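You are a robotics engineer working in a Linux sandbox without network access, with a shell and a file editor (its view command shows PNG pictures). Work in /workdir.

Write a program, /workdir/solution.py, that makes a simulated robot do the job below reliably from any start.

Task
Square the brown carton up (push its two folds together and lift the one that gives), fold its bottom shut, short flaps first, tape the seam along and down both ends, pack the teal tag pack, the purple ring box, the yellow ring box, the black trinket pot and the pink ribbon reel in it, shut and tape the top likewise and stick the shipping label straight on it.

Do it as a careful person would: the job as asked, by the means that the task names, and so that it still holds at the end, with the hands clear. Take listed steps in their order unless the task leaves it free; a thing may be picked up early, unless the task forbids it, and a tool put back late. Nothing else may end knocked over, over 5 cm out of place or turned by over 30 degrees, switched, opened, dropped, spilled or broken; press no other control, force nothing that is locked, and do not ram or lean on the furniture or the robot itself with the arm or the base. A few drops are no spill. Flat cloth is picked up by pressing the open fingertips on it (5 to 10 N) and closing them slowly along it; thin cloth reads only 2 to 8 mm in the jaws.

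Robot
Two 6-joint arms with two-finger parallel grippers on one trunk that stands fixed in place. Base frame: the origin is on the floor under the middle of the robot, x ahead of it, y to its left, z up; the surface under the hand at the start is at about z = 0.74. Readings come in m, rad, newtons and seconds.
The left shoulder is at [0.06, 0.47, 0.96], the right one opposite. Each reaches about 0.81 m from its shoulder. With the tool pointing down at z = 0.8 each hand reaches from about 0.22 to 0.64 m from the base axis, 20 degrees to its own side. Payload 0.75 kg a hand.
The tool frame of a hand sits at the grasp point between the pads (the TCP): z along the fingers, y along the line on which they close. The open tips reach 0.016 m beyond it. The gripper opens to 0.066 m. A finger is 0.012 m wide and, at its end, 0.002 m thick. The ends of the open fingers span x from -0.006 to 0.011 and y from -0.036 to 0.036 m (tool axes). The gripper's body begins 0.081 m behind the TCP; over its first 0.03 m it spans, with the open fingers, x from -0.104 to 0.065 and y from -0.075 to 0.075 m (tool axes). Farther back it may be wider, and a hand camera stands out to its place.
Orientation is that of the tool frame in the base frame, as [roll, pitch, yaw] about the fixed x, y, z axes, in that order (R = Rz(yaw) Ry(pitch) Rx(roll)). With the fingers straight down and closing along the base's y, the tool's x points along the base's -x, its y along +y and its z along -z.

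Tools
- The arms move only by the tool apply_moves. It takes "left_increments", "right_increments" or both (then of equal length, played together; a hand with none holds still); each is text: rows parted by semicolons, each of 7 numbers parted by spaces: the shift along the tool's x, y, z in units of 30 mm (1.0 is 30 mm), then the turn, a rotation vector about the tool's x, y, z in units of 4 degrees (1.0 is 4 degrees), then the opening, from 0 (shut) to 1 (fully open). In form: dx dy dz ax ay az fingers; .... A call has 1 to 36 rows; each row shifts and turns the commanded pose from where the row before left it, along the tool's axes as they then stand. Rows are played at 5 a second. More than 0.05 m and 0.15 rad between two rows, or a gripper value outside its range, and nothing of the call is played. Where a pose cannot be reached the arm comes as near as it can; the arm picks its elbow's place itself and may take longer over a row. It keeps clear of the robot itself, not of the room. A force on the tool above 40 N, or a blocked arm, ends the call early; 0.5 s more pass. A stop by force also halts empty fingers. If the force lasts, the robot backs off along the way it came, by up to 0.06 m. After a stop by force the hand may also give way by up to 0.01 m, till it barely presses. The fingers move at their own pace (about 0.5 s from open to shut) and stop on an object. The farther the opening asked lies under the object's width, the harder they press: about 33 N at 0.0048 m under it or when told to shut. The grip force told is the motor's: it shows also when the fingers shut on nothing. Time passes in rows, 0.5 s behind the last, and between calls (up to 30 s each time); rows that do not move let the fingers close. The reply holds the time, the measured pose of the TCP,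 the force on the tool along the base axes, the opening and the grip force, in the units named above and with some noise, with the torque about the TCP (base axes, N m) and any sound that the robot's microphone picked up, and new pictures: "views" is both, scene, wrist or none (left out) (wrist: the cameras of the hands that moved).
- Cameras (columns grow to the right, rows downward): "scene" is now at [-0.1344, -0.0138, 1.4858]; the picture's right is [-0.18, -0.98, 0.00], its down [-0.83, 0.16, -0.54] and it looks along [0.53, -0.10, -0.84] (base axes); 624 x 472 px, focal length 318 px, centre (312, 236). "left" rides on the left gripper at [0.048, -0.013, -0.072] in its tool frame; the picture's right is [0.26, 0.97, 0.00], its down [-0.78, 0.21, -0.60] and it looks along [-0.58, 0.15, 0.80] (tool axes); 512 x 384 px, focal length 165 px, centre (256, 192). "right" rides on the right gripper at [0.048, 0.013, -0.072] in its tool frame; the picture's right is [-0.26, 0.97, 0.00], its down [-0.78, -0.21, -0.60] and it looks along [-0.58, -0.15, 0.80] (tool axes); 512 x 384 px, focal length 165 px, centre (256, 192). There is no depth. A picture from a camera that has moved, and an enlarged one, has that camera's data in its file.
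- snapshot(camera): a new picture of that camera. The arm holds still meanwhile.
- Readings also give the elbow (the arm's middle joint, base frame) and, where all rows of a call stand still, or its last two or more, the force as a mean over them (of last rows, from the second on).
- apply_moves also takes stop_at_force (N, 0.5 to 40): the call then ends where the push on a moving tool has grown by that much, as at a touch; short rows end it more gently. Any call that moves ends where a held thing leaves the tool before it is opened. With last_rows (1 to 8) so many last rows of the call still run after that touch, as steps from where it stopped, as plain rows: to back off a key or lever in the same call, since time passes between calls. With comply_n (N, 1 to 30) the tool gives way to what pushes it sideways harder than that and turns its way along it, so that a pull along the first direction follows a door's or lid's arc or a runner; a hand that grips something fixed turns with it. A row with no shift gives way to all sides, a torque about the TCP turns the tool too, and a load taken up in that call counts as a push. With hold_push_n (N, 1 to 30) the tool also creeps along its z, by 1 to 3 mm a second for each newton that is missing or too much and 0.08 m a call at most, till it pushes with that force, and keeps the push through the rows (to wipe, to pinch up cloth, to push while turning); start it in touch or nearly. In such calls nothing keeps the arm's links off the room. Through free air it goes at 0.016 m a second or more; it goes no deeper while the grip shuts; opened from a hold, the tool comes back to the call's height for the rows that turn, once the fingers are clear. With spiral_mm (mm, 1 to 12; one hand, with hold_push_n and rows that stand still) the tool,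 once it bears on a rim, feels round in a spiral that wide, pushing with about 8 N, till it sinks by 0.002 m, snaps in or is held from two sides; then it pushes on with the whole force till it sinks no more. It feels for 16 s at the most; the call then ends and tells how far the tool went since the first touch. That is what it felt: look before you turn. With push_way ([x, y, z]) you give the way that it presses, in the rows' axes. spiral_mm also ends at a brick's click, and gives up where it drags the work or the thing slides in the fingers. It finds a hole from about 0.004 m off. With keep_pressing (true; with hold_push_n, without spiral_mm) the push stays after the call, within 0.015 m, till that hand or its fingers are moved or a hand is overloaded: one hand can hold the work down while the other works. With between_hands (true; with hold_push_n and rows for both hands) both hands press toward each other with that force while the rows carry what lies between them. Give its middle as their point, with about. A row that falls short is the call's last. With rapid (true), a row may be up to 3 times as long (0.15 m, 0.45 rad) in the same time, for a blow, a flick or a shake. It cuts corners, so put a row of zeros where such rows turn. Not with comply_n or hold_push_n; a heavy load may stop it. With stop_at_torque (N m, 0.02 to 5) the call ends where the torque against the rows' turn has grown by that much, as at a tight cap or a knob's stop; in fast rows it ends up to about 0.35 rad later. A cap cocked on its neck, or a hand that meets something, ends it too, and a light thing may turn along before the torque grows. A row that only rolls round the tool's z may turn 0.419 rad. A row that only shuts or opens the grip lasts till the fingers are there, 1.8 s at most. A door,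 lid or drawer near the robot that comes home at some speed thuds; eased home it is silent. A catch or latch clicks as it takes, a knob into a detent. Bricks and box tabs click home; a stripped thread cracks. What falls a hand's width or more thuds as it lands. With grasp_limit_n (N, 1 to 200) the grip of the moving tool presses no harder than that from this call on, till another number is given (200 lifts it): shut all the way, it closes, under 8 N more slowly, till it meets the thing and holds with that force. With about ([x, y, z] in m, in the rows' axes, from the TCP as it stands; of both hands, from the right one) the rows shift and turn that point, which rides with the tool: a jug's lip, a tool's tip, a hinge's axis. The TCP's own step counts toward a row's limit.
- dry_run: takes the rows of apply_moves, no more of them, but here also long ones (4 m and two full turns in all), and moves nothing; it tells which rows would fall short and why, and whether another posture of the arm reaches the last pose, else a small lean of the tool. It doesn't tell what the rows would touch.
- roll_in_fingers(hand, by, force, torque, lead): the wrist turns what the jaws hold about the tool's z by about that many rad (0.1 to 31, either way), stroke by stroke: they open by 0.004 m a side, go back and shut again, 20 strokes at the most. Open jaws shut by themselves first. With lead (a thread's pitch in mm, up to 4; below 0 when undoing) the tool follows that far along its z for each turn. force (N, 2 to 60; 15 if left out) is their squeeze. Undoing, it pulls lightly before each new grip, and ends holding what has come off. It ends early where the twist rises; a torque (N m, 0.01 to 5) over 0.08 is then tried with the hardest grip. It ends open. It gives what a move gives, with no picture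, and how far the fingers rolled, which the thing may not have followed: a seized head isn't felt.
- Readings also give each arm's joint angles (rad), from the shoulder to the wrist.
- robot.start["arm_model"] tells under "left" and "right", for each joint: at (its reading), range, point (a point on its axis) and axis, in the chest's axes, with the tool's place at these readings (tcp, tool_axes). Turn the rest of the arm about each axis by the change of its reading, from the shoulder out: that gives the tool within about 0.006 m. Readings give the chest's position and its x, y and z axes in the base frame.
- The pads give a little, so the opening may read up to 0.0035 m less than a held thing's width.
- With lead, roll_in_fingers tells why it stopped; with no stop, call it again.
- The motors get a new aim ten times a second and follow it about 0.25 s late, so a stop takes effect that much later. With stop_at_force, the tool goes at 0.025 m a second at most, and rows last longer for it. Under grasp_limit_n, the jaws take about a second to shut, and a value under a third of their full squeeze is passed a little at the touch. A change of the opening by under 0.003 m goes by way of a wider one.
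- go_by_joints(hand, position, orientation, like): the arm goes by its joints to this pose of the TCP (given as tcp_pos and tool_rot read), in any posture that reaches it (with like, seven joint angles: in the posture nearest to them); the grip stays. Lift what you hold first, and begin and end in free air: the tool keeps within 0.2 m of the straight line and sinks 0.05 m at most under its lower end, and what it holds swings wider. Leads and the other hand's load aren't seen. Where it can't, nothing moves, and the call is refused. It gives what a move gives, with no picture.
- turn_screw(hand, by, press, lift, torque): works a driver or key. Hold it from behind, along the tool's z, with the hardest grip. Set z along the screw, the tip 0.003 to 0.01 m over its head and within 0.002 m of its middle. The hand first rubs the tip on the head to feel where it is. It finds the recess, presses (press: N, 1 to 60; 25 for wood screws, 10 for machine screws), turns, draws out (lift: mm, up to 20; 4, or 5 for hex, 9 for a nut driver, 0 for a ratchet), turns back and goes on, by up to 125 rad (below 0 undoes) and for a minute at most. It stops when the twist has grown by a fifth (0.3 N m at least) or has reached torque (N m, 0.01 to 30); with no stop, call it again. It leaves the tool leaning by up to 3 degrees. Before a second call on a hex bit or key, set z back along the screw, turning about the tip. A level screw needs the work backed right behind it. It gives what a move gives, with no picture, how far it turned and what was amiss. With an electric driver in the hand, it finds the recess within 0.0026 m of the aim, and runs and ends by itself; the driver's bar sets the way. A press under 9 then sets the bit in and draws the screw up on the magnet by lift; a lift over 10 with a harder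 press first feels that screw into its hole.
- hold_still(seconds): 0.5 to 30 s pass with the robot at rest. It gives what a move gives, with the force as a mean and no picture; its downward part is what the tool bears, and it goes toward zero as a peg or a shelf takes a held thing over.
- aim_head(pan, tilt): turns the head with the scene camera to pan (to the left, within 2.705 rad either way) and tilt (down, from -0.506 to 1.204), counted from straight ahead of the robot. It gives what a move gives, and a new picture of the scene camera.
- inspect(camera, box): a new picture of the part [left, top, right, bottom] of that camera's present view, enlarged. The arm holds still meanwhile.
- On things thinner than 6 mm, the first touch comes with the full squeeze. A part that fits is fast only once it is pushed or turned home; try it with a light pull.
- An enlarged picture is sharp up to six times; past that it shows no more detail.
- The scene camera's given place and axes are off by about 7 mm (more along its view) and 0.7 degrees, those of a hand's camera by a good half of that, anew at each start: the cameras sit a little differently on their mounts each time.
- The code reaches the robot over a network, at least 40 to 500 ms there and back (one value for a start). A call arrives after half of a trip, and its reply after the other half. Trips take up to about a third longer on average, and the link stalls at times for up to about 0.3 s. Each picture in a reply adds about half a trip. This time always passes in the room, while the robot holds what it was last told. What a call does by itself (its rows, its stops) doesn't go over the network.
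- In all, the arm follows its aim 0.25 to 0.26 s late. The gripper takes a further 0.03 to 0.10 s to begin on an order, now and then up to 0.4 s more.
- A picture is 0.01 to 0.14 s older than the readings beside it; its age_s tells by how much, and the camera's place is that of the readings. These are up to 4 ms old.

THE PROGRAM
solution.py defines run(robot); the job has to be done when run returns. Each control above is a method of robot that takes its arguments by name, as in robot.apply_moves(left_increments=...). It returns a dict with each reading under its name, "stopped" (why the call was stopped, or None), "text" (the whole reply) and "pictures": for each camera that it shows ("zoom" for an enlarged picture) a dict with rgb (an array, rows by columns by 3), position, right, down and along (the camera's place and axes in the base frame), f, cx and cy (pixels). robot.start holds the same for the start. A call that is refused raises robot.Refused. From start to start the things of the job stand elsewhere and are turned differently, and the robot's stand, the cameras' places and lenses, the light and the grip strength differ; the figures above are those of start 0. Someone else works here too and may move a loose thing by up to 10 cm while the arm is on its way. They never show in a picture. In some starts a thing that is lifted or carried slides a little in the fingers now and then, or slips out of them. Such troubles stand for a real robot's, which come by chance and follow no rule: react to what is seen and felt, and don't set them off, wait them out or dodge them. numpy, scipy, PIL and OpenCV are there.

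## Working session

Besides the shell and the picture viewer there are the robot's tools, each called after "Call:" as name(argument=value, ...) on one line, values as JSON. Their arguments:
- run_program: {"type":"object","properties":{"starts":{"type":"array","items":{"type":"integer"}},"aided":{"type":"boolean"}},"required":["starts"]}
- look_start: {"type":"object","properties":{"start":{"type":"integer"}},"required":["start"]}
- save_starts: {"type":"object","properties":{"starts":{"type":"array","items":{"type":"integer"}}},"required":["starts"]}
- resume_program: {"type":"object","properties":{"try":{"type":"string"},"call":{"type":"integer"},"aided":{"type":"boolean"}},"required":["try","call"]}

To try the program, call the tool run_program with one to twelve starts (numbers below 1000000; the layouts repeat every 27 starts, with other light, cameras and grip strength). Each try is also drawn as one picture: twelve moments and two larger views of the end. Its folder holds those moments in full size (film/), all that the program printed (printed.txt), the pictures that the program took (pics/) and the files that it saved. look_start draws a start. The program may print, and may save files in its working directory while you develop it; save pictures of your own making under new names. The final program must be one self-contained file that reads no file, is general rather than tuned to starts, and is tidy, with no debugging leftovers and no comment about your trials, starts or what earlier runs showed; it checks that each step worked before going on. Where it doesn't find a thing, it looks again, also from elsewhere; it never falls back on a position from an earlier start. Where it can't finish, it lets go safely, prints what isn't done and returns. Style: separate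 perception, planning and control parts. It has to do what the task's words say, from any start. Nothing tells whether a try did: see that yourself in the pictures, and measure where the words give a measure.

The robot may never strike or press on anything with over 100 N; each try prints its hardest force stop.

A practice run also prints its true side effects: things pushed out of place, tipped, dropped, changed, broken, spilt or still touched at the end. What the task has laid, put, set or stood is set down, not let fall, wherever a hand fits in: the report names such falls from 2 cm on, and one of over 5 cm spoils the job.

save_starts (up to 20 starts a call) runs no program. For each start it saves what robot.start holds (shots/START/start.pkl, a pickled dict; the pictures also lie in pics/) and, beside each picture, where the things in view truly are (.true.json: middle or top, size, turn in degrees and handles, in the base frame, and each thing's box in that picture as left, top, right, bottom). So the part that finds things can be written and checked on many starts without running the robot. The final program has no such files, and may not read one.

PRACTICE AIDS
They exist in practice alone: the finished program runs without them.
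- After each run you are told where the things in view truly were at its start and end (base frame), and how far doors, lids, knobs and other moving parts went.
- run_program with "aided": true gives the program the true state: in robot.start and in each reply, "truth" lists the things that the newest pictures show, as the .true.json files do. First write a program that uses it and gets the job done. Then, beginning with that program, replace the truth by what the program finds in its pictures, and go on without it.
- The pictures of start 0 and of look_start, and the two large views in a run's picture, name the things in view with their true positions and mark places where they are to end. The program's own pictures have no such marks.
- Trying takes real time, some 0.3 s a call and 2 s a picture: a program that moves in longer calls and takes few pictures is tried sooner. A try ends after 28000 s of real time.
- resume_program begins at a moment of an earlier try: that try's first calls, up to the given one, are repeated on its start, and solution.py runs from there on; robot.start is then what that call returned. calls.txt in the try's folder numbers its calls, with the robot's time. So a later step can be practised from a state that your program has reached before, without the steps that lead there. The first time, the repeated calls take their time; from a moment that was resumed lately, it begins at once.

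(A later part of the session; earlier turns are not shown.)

```bash
cd /workdir && wc -l src/*.py && cat src/p_job.py
```

```text
   232 src/a_geom.py
   204 src/b_control.py
   217 src/c_cameras.py
   201 src/d_edges.py
   247 src/e_things.py
   237 src/m_plan.py
   738 src/p_job.py
   152 src/z_dev.py
  2228 total
# ======================================================================================
# The job
# ======================================================================================

def both(pose, hands=HANDS):
    return {hand: pose(hand) for hand in hands}


class Job:
    """Each step looks at the work and says whether it is done; if not, it takes the next action toward that."""

    def __init__(self, robot):
        self.driver = Driver(robot)
        self.eyes = Eyes(self.driver)
        self.carton = Carton('lying', 0.42, -0.12, rad(-90), 2)
        self.goods = {}  # by name, the frames of those that are not yet packed
        self.board = self.label = self.gun = self.places = None
        self.hold = None  # the gun's frame in the right hand's, while it is held
        self.taped = False

    def steps(self):
        packing = [('pack the ' + good.name, lambda good=good: self.pack(good), 8) for good in GOODS]
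        return [('calibrate the cameras', self.calibrate, 3), ('find the things', self.survey, 2),
                ('square the carton up', self.square_up, 12), ('shut and tape the bottom', self.seal, 10),
                ('turn the carton over', self.turn_over, 7), ('open the top', self.open_top, 7), *packing,
                ('shut and tape the top', self.seal, 10), ('stick the label on', self.stick_label, 4)]

    @property
    def closing(self):
        return self.places.closing[self.carton.stance]

    def persist(self, step, rounds):
        for _ in range(rounds):
            try:
                self.mark()  # DEV
                if step():
                    return True
            except Trouble as trouble:
                print('Trying again, as %s.' % trouble)
                self.withdraw()
        return False

    # ---- Getting out of the way, and looking ----

    def park(self, hands=HANDS):
        self.driver.glide(both(lambda hand: PARKED * MIRROR[hand], hands))

    def clear_off(self, hands=HANDS):
        """Draw the hands back along their fingers, lift them over the work and park them."""
        def way(hand):
            arm = self.driver.arms[hand]
            if np.abs(arm.posture - PARKED * MIRROR[hand]).max() < 0.1:
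                return [arm.posture]
            back = arm.model.carried(arm.posture, -0.05 * arm.aim.R[:, 2])
            return [back, arm.model.carried(back, max(0, 1.02 - arm.model.tool(back).p[2]) * Z), PARKED * MIRROR[hand]]

        self.driver.glide(both(way, hands))

    def withdraw(self):
        """Let go of everything and park."""
        for _ in range(3):
            try:
                if self.hold is not None:
                    self.clear_off(['left'])
                    self.put_gun_back()
                for hand, arm in self.driver.arms.items():
                    if arm.opening < 0.03:
                        self.driver.grip(hand, min(OPEN, max(0.035, arm.width + 0.012)))
                return self.clear_off()
            except Trouble as trouble:
                print('Withdrawing again, as %s.' % trouble)

    def views(self, point, radius, hands=HANDS):
        """Pictures of a place: as things stand, then with the free hands out of the way, then from those hands."""
        yield self.eyes.zoom(point, radius)
        if hands:
            self.clear_off(hands)
        yield self.eyes.zoom(point, radius + 0.05)
        for hand in hands:
            self.driver.glide({hand: SURVEY[2 if SIDE[hand] * point[1] < 0.3 else 0] * MIRROR[hand]})
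            picture = self.eyes.look(hand)
            self.park([hand])
            yield picture

    def see(self, thing, centre, reach, hands=HANDS):
        floor = self.floor if isinstance(thing, Good) else lambda point: TABLE
        for picture in self.views(vec(*centre[:2], TABLE + thing.height), reach + 0.06, hands):
            frame, quality = thing.find(picture, centre, reach, floor)
            if quality > 0.4:
                return frame
        raise Trouble('the %s is not to be seen' % thing.name)

    def floor(self, point):
        on_board = self.board is None or np.all(np.abs(self.board.local(point)[:2]) < BOARD_HALF[:2])
        return TABLE + BOARD_HEIGHT * on_board

    def see_carton(self, *others, free=HANDS):
        """Look for the carton as it is expected, then farther around and also as the others."""
        expected = self.carton
        found, quality = find_carton(self.eyes.zoom(expected.mouth.p, 0.2), [expected], 0.03, rad(10))
        if quality < 0.48:
            for picture in self.views(expected.walls.p, 0.3, free):
                found, quality = find_carton(picture, [expected, *others], 0.16, rad(45))
                if quality > 0.4:
                    found, quality = max((found, quality), find_carton(self.eyes.zoom(found.mouth.p, 0.2), [found], 0.01, 0.05),
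                                         key=lambda result: result[1])
                if quality > 0.45:
                    break
            else:
                raise Trouble('the carton is not to be seen')
        self.carton = found
        self.told(found, quality)  # DEV
        return found

    def confirm_carton(self):
        """With the hands about to touch the carton, make sure that it's still where it was seen."""
        now = carton_now(self.eyes.zoom(self.carton.mouth.p, 0.27), self.carton)
        if not now.is_at(self.carton.place, 0.012, 5):
            self.carton = now
            raise Trouble('the carton is no longer where it was seen')

    def calibrate(self):
        self.eyes.aim_head(-0.12, 0.88)
        shots = []
        for posture in SURVEY:
            self.driver.glide(both(lambda hand: posture * MIRROR[hand]))
            self.driver.call('hold_still', seconds=0.5)
            shots += [self.eyes.raw(hand) for hand in HANDS]
        self.park()
        for point, radius in (((0.7, -0.1, 0.87), 0.17), ((0.47, 0.17, 0.77), 0.17), ((0.45, -0.3, 0.76), 0.22)):
            shots.append(self.eyes.raw('scene', self.eyes.box_around(vec(*point), radius)))
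        return self.eyes.learn(shots) < 0.012

    def survey(self):
        self.goods = {good.name: self.see(good, vec(0.42, 0.16, 0), 0.18) for good in GOODS}
        middle = np.mean([frame.p for frame in self.goods.values()], 0)
        for picture in self.views(middle, 0.2):
            board, quality = fit_rigid(Edges(picture), BOARD, level(*middle[:2], 0), 0.05, math.pi / 2)
            if quality > 0.45:
                self.board, self.places = board, Places(board)
                self.label = self.see(LABEL, vec(0.62, 0.15, 0), 0.16)
                self.gun = self.see(GUN, vec(0.5, -0.5, 0), 0.2)
                return True
        raise Trouble('the board is not to be seen')

    # ---- Squaring the carton up ----

    def square_up(self):
        other = Carton('upended', *self.places.shearing.p[:2], 0, 35) if self.carton.stance == 'lying' else \
            Carton('lying', 0, 0, 0, 30).at(self.places.flat)
        carton = self.see_carton(other)
        if carton.stance == 'upended':
            if abs(carton.shear - 90) < 7:
                return True
            self.pinch()
            self.shear()
        elif carton.shear > 23 and carton.is_at(self.places.flat.shifted(0.04 * X), 0.06, 20):
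            self.stand_up()
            self.see_carton(free=[])
            self.pinch(['left'])
            self.shear()
        elif carton.shear > 9 and carton.is_at(self.places.flat, 0.05, 20):
            self.squeeze()
        elif not carton.is_at(self.places.flat, 0.02, 8) or not self.eyes.calibration.touches:
            self.drag()
        elif carton.far > -12:
            self.bend_flap()
        else:
            self.lift_fold()
        return False

    def drag(self):
        """Slide the flat carton to the work place under the finger tips; their height on it refines the calibration."""
        d, start, goal = self.driver, self.carton.place, self.places.flat
        leans = drag_leans(start, goal)
        if 'right' not in leans:
            raise Trouble('the carton is out of reach')
        if 'left' not in leans:
            goal = start.shifted(goal.at(DRAG_SPOTS['left']) - start.at(DRAG_SPOTS['left']))

        def tips(sheet, up=0.0):
            return both(lambda hand: drag_pose(sheet, hand, leans[hand], up), leans)

        d.glide({hand: [tips(start, 0.12)[hand], tips(start, 0.04)[hand]] for hand in leans}, opening=SHUT)
        self.confirm_carton()
        press = both(lambda hand: -9 * Z)
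        d.go(tips(start, 0.012), speed=0.08)
        d.move(tips(start), speed=0.05)
        d.move(tips(start), push=press)
        ends = both(lambda hand: goal.at(start.local(d.arms[hand].pose.p)), leans)
        aims = tips(goal)
        for _ in range(3):
            d.move(aims, push=press, speed=0.05, rest=1)
            print('  short', [((ends[h] - d.arms[h].pose.p) * 1000).round() for h in leans])  # DEV
            aims = both(lambda hand: aims[hand].shifted((ends[hand] - d.arms[hand].pose.p) * (1, 1, 0)), leans)
        d.move(tips(goal), push=press, speed=0.05, rest=1)
        self.show('dragged', leans)  # DEV
        touches = both(lambda hand: (d.arms[hand].read_joints, lowest_spot(d.arms[hand].pose.R), goal.at(DRAG_SPOTS[hand])[2]), leans)
        print('  touch', {h: round(1000 * (d.arms[h].pose.at(t[1])[2] - t[2]), 1) for h, t in touches.items()}, leans)  # DEV
        d.go(tips(goal, 0.05))
        self.carton = self.carton.at(goal)
        if self.carton.shear < 7:
            self.eyes.calibration.touches.update(touches)
            self.eyes.refit()

    def slip_under_flap(self):
        """Feel with the right hand's lower finger for the gap between the two layers of flaps."""
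        d, sheet = self.driver, self.carton.place
        for up in (0, 0.0015, -0.0015, 0.003):
            for radius in (0.085, 0.08):
                d.go({'right': flap_scoop(sheet, radius, up=up)}, speed=0.04, rest=1)
            d.move({'right': flap_scoop(sheet, 0.064, up=up)}, speed=0.025, rest=1)
            self.show('under %s' % up, ['right'])  # DEV
            if (d.right.aim.p - d.right.pose.p) @ sheet.R[:, 1] < 0.007:
                return
        raise Trouble('the finger does not get under the flap')

    def bend_flap(self):
        """Bend the upper left flap up, so that the one under it can be held down."""
        d, sheet = self.driver, self.carton.place
        d.glide({'left': wall_pin(sheet, -0.09, 0.13), 'right': flap_scoop(sheet, 0.09, up=0.1, x=0.05)}, opening={'left': 0.04, 'right': OPEN})
        d.go({'left': wall_pin(sheet, -0.025, 0.04), 'right': flap_scoop(sheet, 0.09, up=0.054)})
        self.confirm_carton()
        d.go({'left': wall_pin(sheet, -0.025, 0.016), 'right': flap_scoop(sheet, 0.09, up=0.014)}, speed=0.08)
        d.move({'left': wall_pin(sheet, -0.025, 0)}, speed=0.05)
        d.move({'left': wall_pin(sheet, -0.025, 0)}, push={'left': -14 * Z})
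        self.slip_under_flap()
        d.move({'right': [flap_scoop(sheet, 0.06, angle) for angle in (8, 25, 45, 60)]}, speed=0.05, rest=5)
        d.move({'right': [flap_scoop(sheet, 0.06, 45), flap_scoop(sheet, 0.065, 25), flap_scoop(sheet, 0.1, 10)]}, speed=0.05)
        d.go({'left': wall_pin(sheet, -0.04, 0.11), 'right': flap_scoop(sheet, 0.095, up=0.1, x=0.2)})
        self.carton = self.carton.but(far=-20)

    def lift_fold(self):
        """Hold the lower layer down and lift the right fold, which gives, out of the dead flat."""
        d, sheet = self.driver, self.carton.place
        d.glide({'left': [flap_pin(sheet, -0.135, 0.12), flap_pin(sheet, -0.135, 0.05)],
                 'right': [fold_scoop(sheet, 0.16, up=0.12), fold_scoop(sheet, 0.162, up=0.05)]},
                opening={'left': SHUT, 'right': OPEN})
        self.confirm_carton()
        d.go({'left': flap_pin(sheet, -0.135, 0.012), 'right': fold_scoop(sheet, 0.162, up=0.012)}, speed=0.06)
        d.go({'left': flap_pin(sheet, -0.128, 0.004), 'right': fold_scoop(sheet, 0.162, up=0.004)}, speed=0.04)
        d.move({'left': [flap_pin(sheet, -0.11, 0.004), flap_pin(sheet, -0.11, 0)]}, speed=0.04)
        d.move({'left': flap_pin(sheet, -0.11, 0)}, push={'left': -16 * Z})
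        d.go({'right': fold_scoop(sheet, 0.16)}, speed=0.03, rest=1)
        d.move({'right': fold_scoop(sheet, 0.145)}, speed=0.04)
        self.show('under', ['right'])  # DEV
        arc = ((0.145, 5), (0.143, 10), (0.139, 20), (0.136, 35), (0.136, 50))
        d.move({'right': [fold_scoop(sheet, *spot) for spot in arc]}, speed=0.05)
        self.show('lifted')  # DEV
        d.move({'right': [fold_scoop(sheet, 0.136, angle) for angle in (35, 20)]}, speed=0.05)
        d.move({'right': [fold_scoop(sheet, 0.14, 8), fold_scoop(sheet, 0.17, up=0.027, lean=35)]}, speed=0.06)
        d.go({'left': [flap_pin(sheet, -0.14, 0.012), flap_pin(sheet, -0.14, 0.1)], 'right': fold_scoop(sheet, 0.19, up=0.09, lean=10)})
        self.carton = self.carton.but(shear=16)

    def squeeze(self):
        """Push the two folds together until the carton is square, and let it spring back."""
        d, sheet, rest = self.driver, self.carton.place, self.carton.shear
        pushes = {'left': left_fold_push, 'right': right_fold_push}

        def push(hand, shear):
            return pushes[hand](sheet.shifted(np.interp(shear, (30, 60), (0, 1)) * self.places.slide), shear)

        d.glide({'left': [left_fold_push(sheet, rest, 0.013, 0.12), left_fold_push(sheet, rest, 0.013, 0.05)],
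                 'right': [right_fold_push(sheet, rest, 0.015).shifted(up * Z) for up in (0.09, 0.05)]}, opening={'left': SHUT, 'right': 0.044})
        self.confirm_carton()
        d.go({'left': left_fold_push(sheet, rest, 0.01, 0.001), 'right': right_fold_push(sheet, rest, 0.012)}, speed=0.05)
        for force, shears in ((3, [rest]), (5, [rest + 5, 30, 45]), (2, [60, 75, 84] + [84] * 8 + [75, 60, 45]), (0, [30])):
            d.move(both(lambda hand: [push(hand, shear) for shear in shears]),
                   speed=0.06, push=both(lambda hand: SIDE[hand] * force * sheet.R[:, 0]))
        aside = right_fold_push(sheet, 30, 0.02)
        d.go({'left': [left_fold_push(sheet, 30, 0.01, 0.008), left_fold_push(sheet, 30, 0.015, 0.15)], 'right': [aside, aside.shifted(0.08 * Z)]})
        self.carton = self.carton.but(shear=31)

    def stand_up(self):
        """Take the lying carton by its upper long flap and stand it on its top flaps. The hand keeps its hold."""
        d, carton = self.driver, self.carton
        grip = flap_grip(carton, 'right', 0, 33).shifted(0.002 * Z)
        before = grip.shifted(0.004 * Z - 0.037 * carton.place.R[:, 1])
        d.glide({'left': PARKED * MIRROR['left'], 'right': before.shifted(0.07 * Z)}, opening=0.05)
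        self.confirm_carton()
        d.go({'right': before})
< truncated lines 292-449 >
...})
        close('right', 12)
        self.carton = self.carton.but(right=90)
        d.go({'left': [long_flap_push(mouth, 'left', 70), long_flap_push(mouth, 'left', 45), long_flap_push(mouth, 'left', 35, up=0.035),
                       long_flap_push(mouth, 'left', 35, up=0.035).shifted(-0.07 * X)]})
        d.glide({'left': d.left.nearest(straddle(mouth, 0.07))})
        d.move({'left': straddle(mouth, 0)}, speed=0.06)
        d.move({'left': straddle(mouth, 0)}, push={'left': -22 * Z})
        d.go({'right': long_flap_push(mouth, 'right', 90, 0.05, 0.06)})
        self.park(['right'])
        self.show('straddled', ['left'])  # DEV
        picture = self.eyes.zoom(mouth.p, 0.2)
        self.carton = carton_now(picture, self.carton.but(shear=90))
        self.told(self.carton, 0)  # DEV
        if d.left.lag > 0.012 or find_carton(picture, [self.carton], 0.005, 0.02)[0].right < 75:
            raise Trouble('the long flaps do not stay shut')

    def gun_posture(self):
        grip = self.gun @ GUN_LYING @ GUN_GRIP
        postures = [q for q in ARMS['right'].postures(grip) if ARMS['right'].margin(q) > 0]
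        if not postures:
            raise Trouble('the tape gun is out of reach')
        return min(postures, key=lambda q: abs(q[3]))

    def take_gun(self):
        """Pick the gun up by its handle, with the wrist stiff as it's nearly straight, and see how it sits in the hand."""
        d, model = self.driver, ARMS['right']
        self.gun = self.see(GUN, self.gun.p, 0.12, ['right'])
        for _ in range(4):
            q = self.gun_posture()
            d.glide({'right': [model.carried(q, vec(-0.02, 0, 0.13)), model.carried(q, vec(-0.01, 0, 0.05))]}, opening=OPEN)
            now, quality = GUN.find(self.eyes.look('right'), self.gun.p, 0.12)
            if quality < 0.4 or now.gap(self.gun)[0] < 0.012 and now.gap(self.gun)[1] < rad(8):
                d.glide({'right': q}, speed=0.06)
                if 0.018 < d.grip('right', SHUT) < 0.027:
                    break
                d.grip('right', OPEN)
            self.clear_off(['right'])
            self.gun = self.see(GUN, self.gun.p, 0.12, ['right'])
        else:
            raise Trouble('the tape gun cannot be gripped')
        self.hold = GUN_HELD.inv()
        d.right.carry(GUN_WEIGHT, self.hold.at(GUN_CENTRE), self.hold.p)
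        d.glide({'right': [model.carried(q, 0.05 * Z), model.carried(q, 0.15 * Z)]}, speed=0.08)
        shown = gun_pose(self.carton.place, 0.03, 0.23, 15).shifted(-0.2 * Y)
        d.glide({'right': shown @ self.hold.inv()})
        hold, quality = gun_in_hand(self.eyes.zoom(shown.at(-0.1, 0.03, 0), 0.2), d.right.pose, self.hold)
        self.told_gun(hold, quality)  # DEV
        if quality < 0.3 or not 0.018 < d.right.width < 0.027:
            raise Trouble('the tape gun does not sit right in the hand')
        self.hold = hold

    def roll(self, x, z, lean, press=(0, 0), speed=0.03, **options):
        """Take the gun's roller to (x, z) from the mouth, pressing along these two. Says whether tape was drawn off."""
        d, mouth = self.driver, self.carton.mouth
        d.move({'right': gun_pose(mouth, x, z, lean) @ self.hold.inv()}, speed=speed,
               push={'right': mouth.R @ vec(press[0], 0, press[1])}, **options)
        self.told_roll(x, z, lean, press)  # DEV
        return 'rip' in d.heard

    def stroke(self, start, end, press):
        """Lay tape from one (x, z, lean) to the next; where none is heard to come, go over it again, pressing harder."""
        for more in (1, 1.25, 1.5):
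            force = more * np.array(press)
            if more > 1:
                self.roll(*start, force)
            if self.roll(*end, force):
                return
        raise Trouble('the tape does not stick')

    def tape(self):
        """Lay one strip up the far wall, along the seam and down the near wall, and cut it there."""
        d, mouth, top, wall = self.driver, self.carton.mouth, TAPE_TOP, TAPE_WALL
        d.go({'right': [(gun_pose(mouth, 0.15, 0.05, 5) @ self.hold.inv()).shifted(-0.1 * Y), gun_pose(mouth, 0.15, 0.03, 2) @ self.hold.inv()]})
        d.go({'right': gun_pose(mouth, 0.14, -0.05, 0) @ self.hold.inv()}, speed=0.06)
        self.roll(wall, -0.05, 0)
        self.roll(wall, -0.05, 0, (-6.5, 0), rest=2)
        self.stroke((wall, -0.05, 0), (wall, -0.03, 0), (-6.5, 0))
        self.stroke((wall, -0.03, 0), (wall, -0.004, 0), (-6.5, 0))
        for spot in ((wall + 0.003, 0, 0), (wall + 0.001, top + 0.01, 2), (0.095, top + 0.01, 2)):
            self.roll(*spot)
        self.roll(0.095, top, 2, (0, -8), rest=1)
        self.roll(0.112, top, 2, (0, -8))
        self.tape_seam()
        self.roll(-0.135, 0.008, 52, (-2, -4))
        self.roll(-0.13, -0.003, 57)
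        self.roll(-wall, -0.003, 57, (6, 0))
        self.stroke((-wall, -0.003, 57), (-wall, -0.025, 57), (6, -1))
        self.roll(-wall, -0.048, 57, (6, -1))
        for lean in (48, 42, 37, 33):
            self.roll(-wall, -0.048, lean, (4, 0))
            if 'snap' in d.heard:
                break
        self.roll(-0.15, -0.05, 45)
        self.roll(-0.165, -0.03, 52)
        d.go({'right': (gun_pose(mouth, -0.165, -0.01, 55) @ self.hold.inv()).shifted(-0.08 * Y)}, speed=0.05)
        self.taped = True
        self.clear_off(['left'])

    def tape_seam(self):
        """Draw the roller along the top, the left hand making way and then holding the carton from behind it."""
        d, mouth = self.driver, self.carton.mouth
        turning = leaning_spot(mouth, self.hold)
        print('  turning', turning)  # DEV
        last = (0.112, TAPE_TOP, 2)
        stops = [x for x in (0.085, 0.058, 0.03, 0.005, -0.02, -0.045, -0.07, -0.098) if abs(x - turning) > 0.012]
        holder = 'straddle'
        for x in sorted([*stops, turning], reverse=True):
            if holder == 'straddle' and x < 0.02:
                d.go({'left': [straddle(mouth, 0.05), straddle(mouth, 0.07).shifted(vec(-0.03, 0.12, 0))]})
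                holder = None
            if holder is None and last[0] < -0.03:
                d.glide({'left': d.left.nearest(top_pin(mouth, 0.07).shifted(0.05 * Y))})
                d.go({'left': top_pin(mouth, 0.02)})
                d.move({'left': top_pin(mouth, 0)}, speed=0.04, push={'left': -20 * Z})
                holder = 'pin'
            lean = np.interp(x, (turning, 0.112), (20, 2)) if x >= turning else max(45, 55 - 150 * (turning - x))
            self.stroke(last, (x, TAPE_TOP, lean), (-2, -8))
            last = (x, TAPE_TOP, lean)
            if x == turning:
                last = (x, TAPE_TOP, 55)
                self.roll(*last, (0, -7))
        self.roll(-0.125, TAPE_TOP, 49, (-2, -8))

    def put_gun_back(self):
        d, model = self.driver, ARMS['right']
        if d.right.width > 0.015:
            aside = (gun_pose(self.carton.place, -0.12, 0.245, 52) @ self.hold.inv()).p - 0.15 * Y
            risen = model.carried(d.right.posture, max(0, aside[2] - d.right.aim.p[2]) * Z)
            q = self.gun_posture()
            d.glide({'right': [risen, model.carried(risen, min(0, aside[1] - d.right.aim.p[1]) * Y),
                               model.carried(q, 0.17 * Z), model.carried(q, 0.04 * Z)]})
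            d.glide({'right': model.carried(q, 0.001 * Z)}, speed=0.04)
        self.hold = None
        d.right.carry()
        d.grip('right', 0.05)
        self.clear_off(['right'])

    # ---- Turning the carton over and packing it ----

    def turn_over(self):
        shut = self.carton.but(left=90, near=90, right=90, far=90)
        stances = [shut.but(stance='upended'), shut.but(stance='on end'), Carton('upright', shut.x, shut.y, shut.yaw)]
        carton = self.see_carton(*(other for other in stances if other.stance != shut.stance))
        if carton.stance == 'upright':
            return True
        if carton.stance == 'upended':
            self.flip(stances[1], 0 * Z, -50, 60, 0.06)
        else:
            self.flip(stances[2], vec(-0.025, 0, 0.03), -65, 52, 0.03)
        return False

    def flip(self, goal, spot, pitch, lean, lift):
        """Clasp the carton at a spot off its middle, lift it and pitch it away by a quarter turn, to stand as the goal."""
        d, goal = self.driver, goal.at(self.places.closing[goal.stance])
        start, end = (Pose(carton.walls.p, carton.place.R) for carton in (self.carton, goal))

        def hands(frame, angle, gap=0.0):
            return both(lambda hand: clasp(frame @ Pose(turn(Y, rad(angle)) @ spot), hand, pitch + angle, gap, lean))

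        def aloft(angle):
            between = start.toward(end, angle / 90)
            return Pose((*between.p[:2], start.p[2] + lift), between.R)

        beside = hands(start, 0, 0.04)
        swing = [hands(aloft(angle), angle) for angle in range(15, 91, 15)]
        d.glide(both(lambda hand: [ARMS[hand].start_for([beside[hand].shifted(up * (Z + 0.5 * SIDE[hand] * Y)), *(poses[hand] for poses in swing)])
                                   for up in (0.1, 0)]), opening=OPEN)
        self.confirm_carton()
        press = both(lambda hand: -7 * SIDE[hand] * start.R[:, 1])
        d.go(hands(start, 0, 0.012))
        d.move(hands(start, 0), speed=0.04)
        d.move(hands(start, 0), push=press, rest=1)
        d.move(hands(aloft(0), 0), push=press, speed=0.08)
        d.move(both(lambda hand: [poses[hand] for poses in swing]), push=press)
        self.carton = goal
        d.move(hands(end.shifted(0.002 * Z), 90), push=press, speed=0.06, rest=1)
        d.go(hands(end, 90, 0.03), speed=0.08)
        d.go({hand: pose.shifted(0.12 * Z) for hand, pose in hands(end, 90, 0.05).items()})
        self.clear_off()

    def open_top(self):
        carton = self.see_carton()
        if max(carton.near, carton.far) > -15 and carton.is_at(self.closing, 0.025, 8):
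            self.spread_short_flaps()
        elif max(carton.near, carton.far) > -15:
            self.pinch()
            self.set_down(self.closing, 0.006)
        elif max(carton.left, carton.right) > -38:
            self.pinch()
            self.splay(self.places.packing, left=106)
            self.clear_off()
        else:
            return True
        return False

    def spread_short_flaps(self):
        d, mouth = self.driver, self.carton.mouth.shifted(-0.002 * Z)

        def push(hand, angle, out=0.0, up=0.0):
            return short_flap_push(mouth, hand, angle, -1, 24, out, up)

        d.glide(both(lambda hand: push(hand, 0, -0.017, 0.065)), opening=SHUT)
        self.confirm_carton()
        d.go(both(lambda hand: push(hand, 0, -0.017)))
        d.move(both(lambda hand: [push(hand, angle) for angle in (0, -20, -40, -60, -75)]), speed=0.08, rest=5)
        d.move(both(lambda hand: [push(hand, angle) for angle in (-55, -35, -15)]), speed=0.08)
        d.go(both(lambda hand: push(hand, 0, up=0.075)))
        self.carton = self.carton.but(near=-28, far=-32)
        self.clear_off()

    def pack(self, good):
        """The right hand packs; what it cannot take from where it stands, the left hand sets before it."""
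        frame = self.goods[good.name] = self.see(good, self.goods[good.name].p, 0.13)
        carton = self.see_carton()
        if not carton.is_at(self.places.packing, 0.03, 10):
            self.pinch()
            self.set_down(self.places.packing, 0.006)
            self.clear_off()
            return False
        others = [other.body.placed(self.goods[other.name]) for other in GOODS if other is not good and other.name in self.goods]
        obstacles = sum(others, BASE_PLATE + FEEDER.placed(self.label) + carton.figure)
        lean = math.copysign(15, SLOTS[good.name][1])
        pick = best_pick('right', good, frame, {lean: way_into(carton, good, lean)}, obstacles)
        if pick:
            return self.put_in(good, *pick)
        for relay in self.places.relays:
            if relay.gap(frame)[0] > 0.02 and obstacles.distance(good.body.placed(relay).lines[:, 0]) > 0.015:
                ways = {lean: [over(nip(relay, good, lean), distance) for distance in (0.09, 0.02, 0)] for lean in (-17, -25, -38, -50)}
                pick = best_pick('left', good, frame, ways, obstacles)
                if pick:
                    self.hand_on(good, *pick)
                    self.goods[good.name] = relay
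                    return False
        raise Trouble('no hand can get at the %s' % good.name)

    def take(self, hand, good, grip, then):
        """Grip the good, after a last look from just over it, and draw it up."""
        d, model, frame = self.driver, ARMS[hand], self.goods[good.name]
        q = model.start_for([over(grip, 0.09), grip, *then])
        d.glide({hand: [model.carried(q, 0.08 * Z), q]}, opening=good.opening)
        d.go({hand: over(grip, 0.05)})
        now, quality = good.find(self.eyes.look(hand), frame.p, 0.03, self.floor)
        if quality < 0.35 or now.gap(frame)[0] > 0.01:
            raise Trouble('the %s is no longer where it was seen' % good.name)
        d.go({hand: grip}, speed=0.06)
        d.grip(hand, SHUT)
        self.check_grip(hand, good)
        d.go({hand: over(grip, 0.09)})
        self.check_grip(hand, good)

    def check_grip(self, hand, good):
        if not -0.007 < self.driver.arms[hand].width - good.width < 0.003:
            raise Trouble('the %s is not in the fingers' % good.name)

    def hand_on(self, good, grip, way):
        d = self.driver
        self.take('left', good, grip, way)
        d.go({'left': way[:2]})
        d.move({'left': way[2]}, speed=0.05)
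        d.grip('left', OPEN)
        d.go({'left': way[0]})
        self.clear_off(['left'])

    def put_in(self, good, grip, way):
        d, model = self.driver, ARMS['right']
        self.take('right', good, grip, [])
        d.glide({'right': [model.carried(d.right.posture, (way[0].p[2] - d.right.aim.p[2]) * Z), model.start_for(way)]})
        self.check_grip('right', good)
        d.go({'right': way[1]})
        d.move({'right': way[2:]}, speed=0.05)
        self.show('set', ['right'])  # DEV
        self.goods[good.name] = self.carton.place
        d.grip('right', d.right.width + 0.009)
        d.go({'right': way[1]})
        slot = self.carton.place.at(*SLOTS[good.name][:2], 0)
        inside, quality = good.find(self.eyes.look('right'), slot, 0.02, lambda point: TABLE + 0.008)
        d.go({'right': way[0]})
        self.park(['right'])
        if quality < 0.35:
            raise Trouble('the %s is not seen in the carton' % good.name)
        del self.goods[good.name]
        return True

    # ---- The label ----

    def stick_label(self):
        return True


def run(robot):
    job = Job(robot)
    steps = job.steps()
    for k, (name, step, rounds) in enumerate(steps):
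        if not job.persist(step, rounds):
            print('Not done: %s.' % '; '.join(name for name, _, _ in steps[k:]))
            break
    else:
        print('The carton is packed, taped and labelled.')
    job.withdraw()
```

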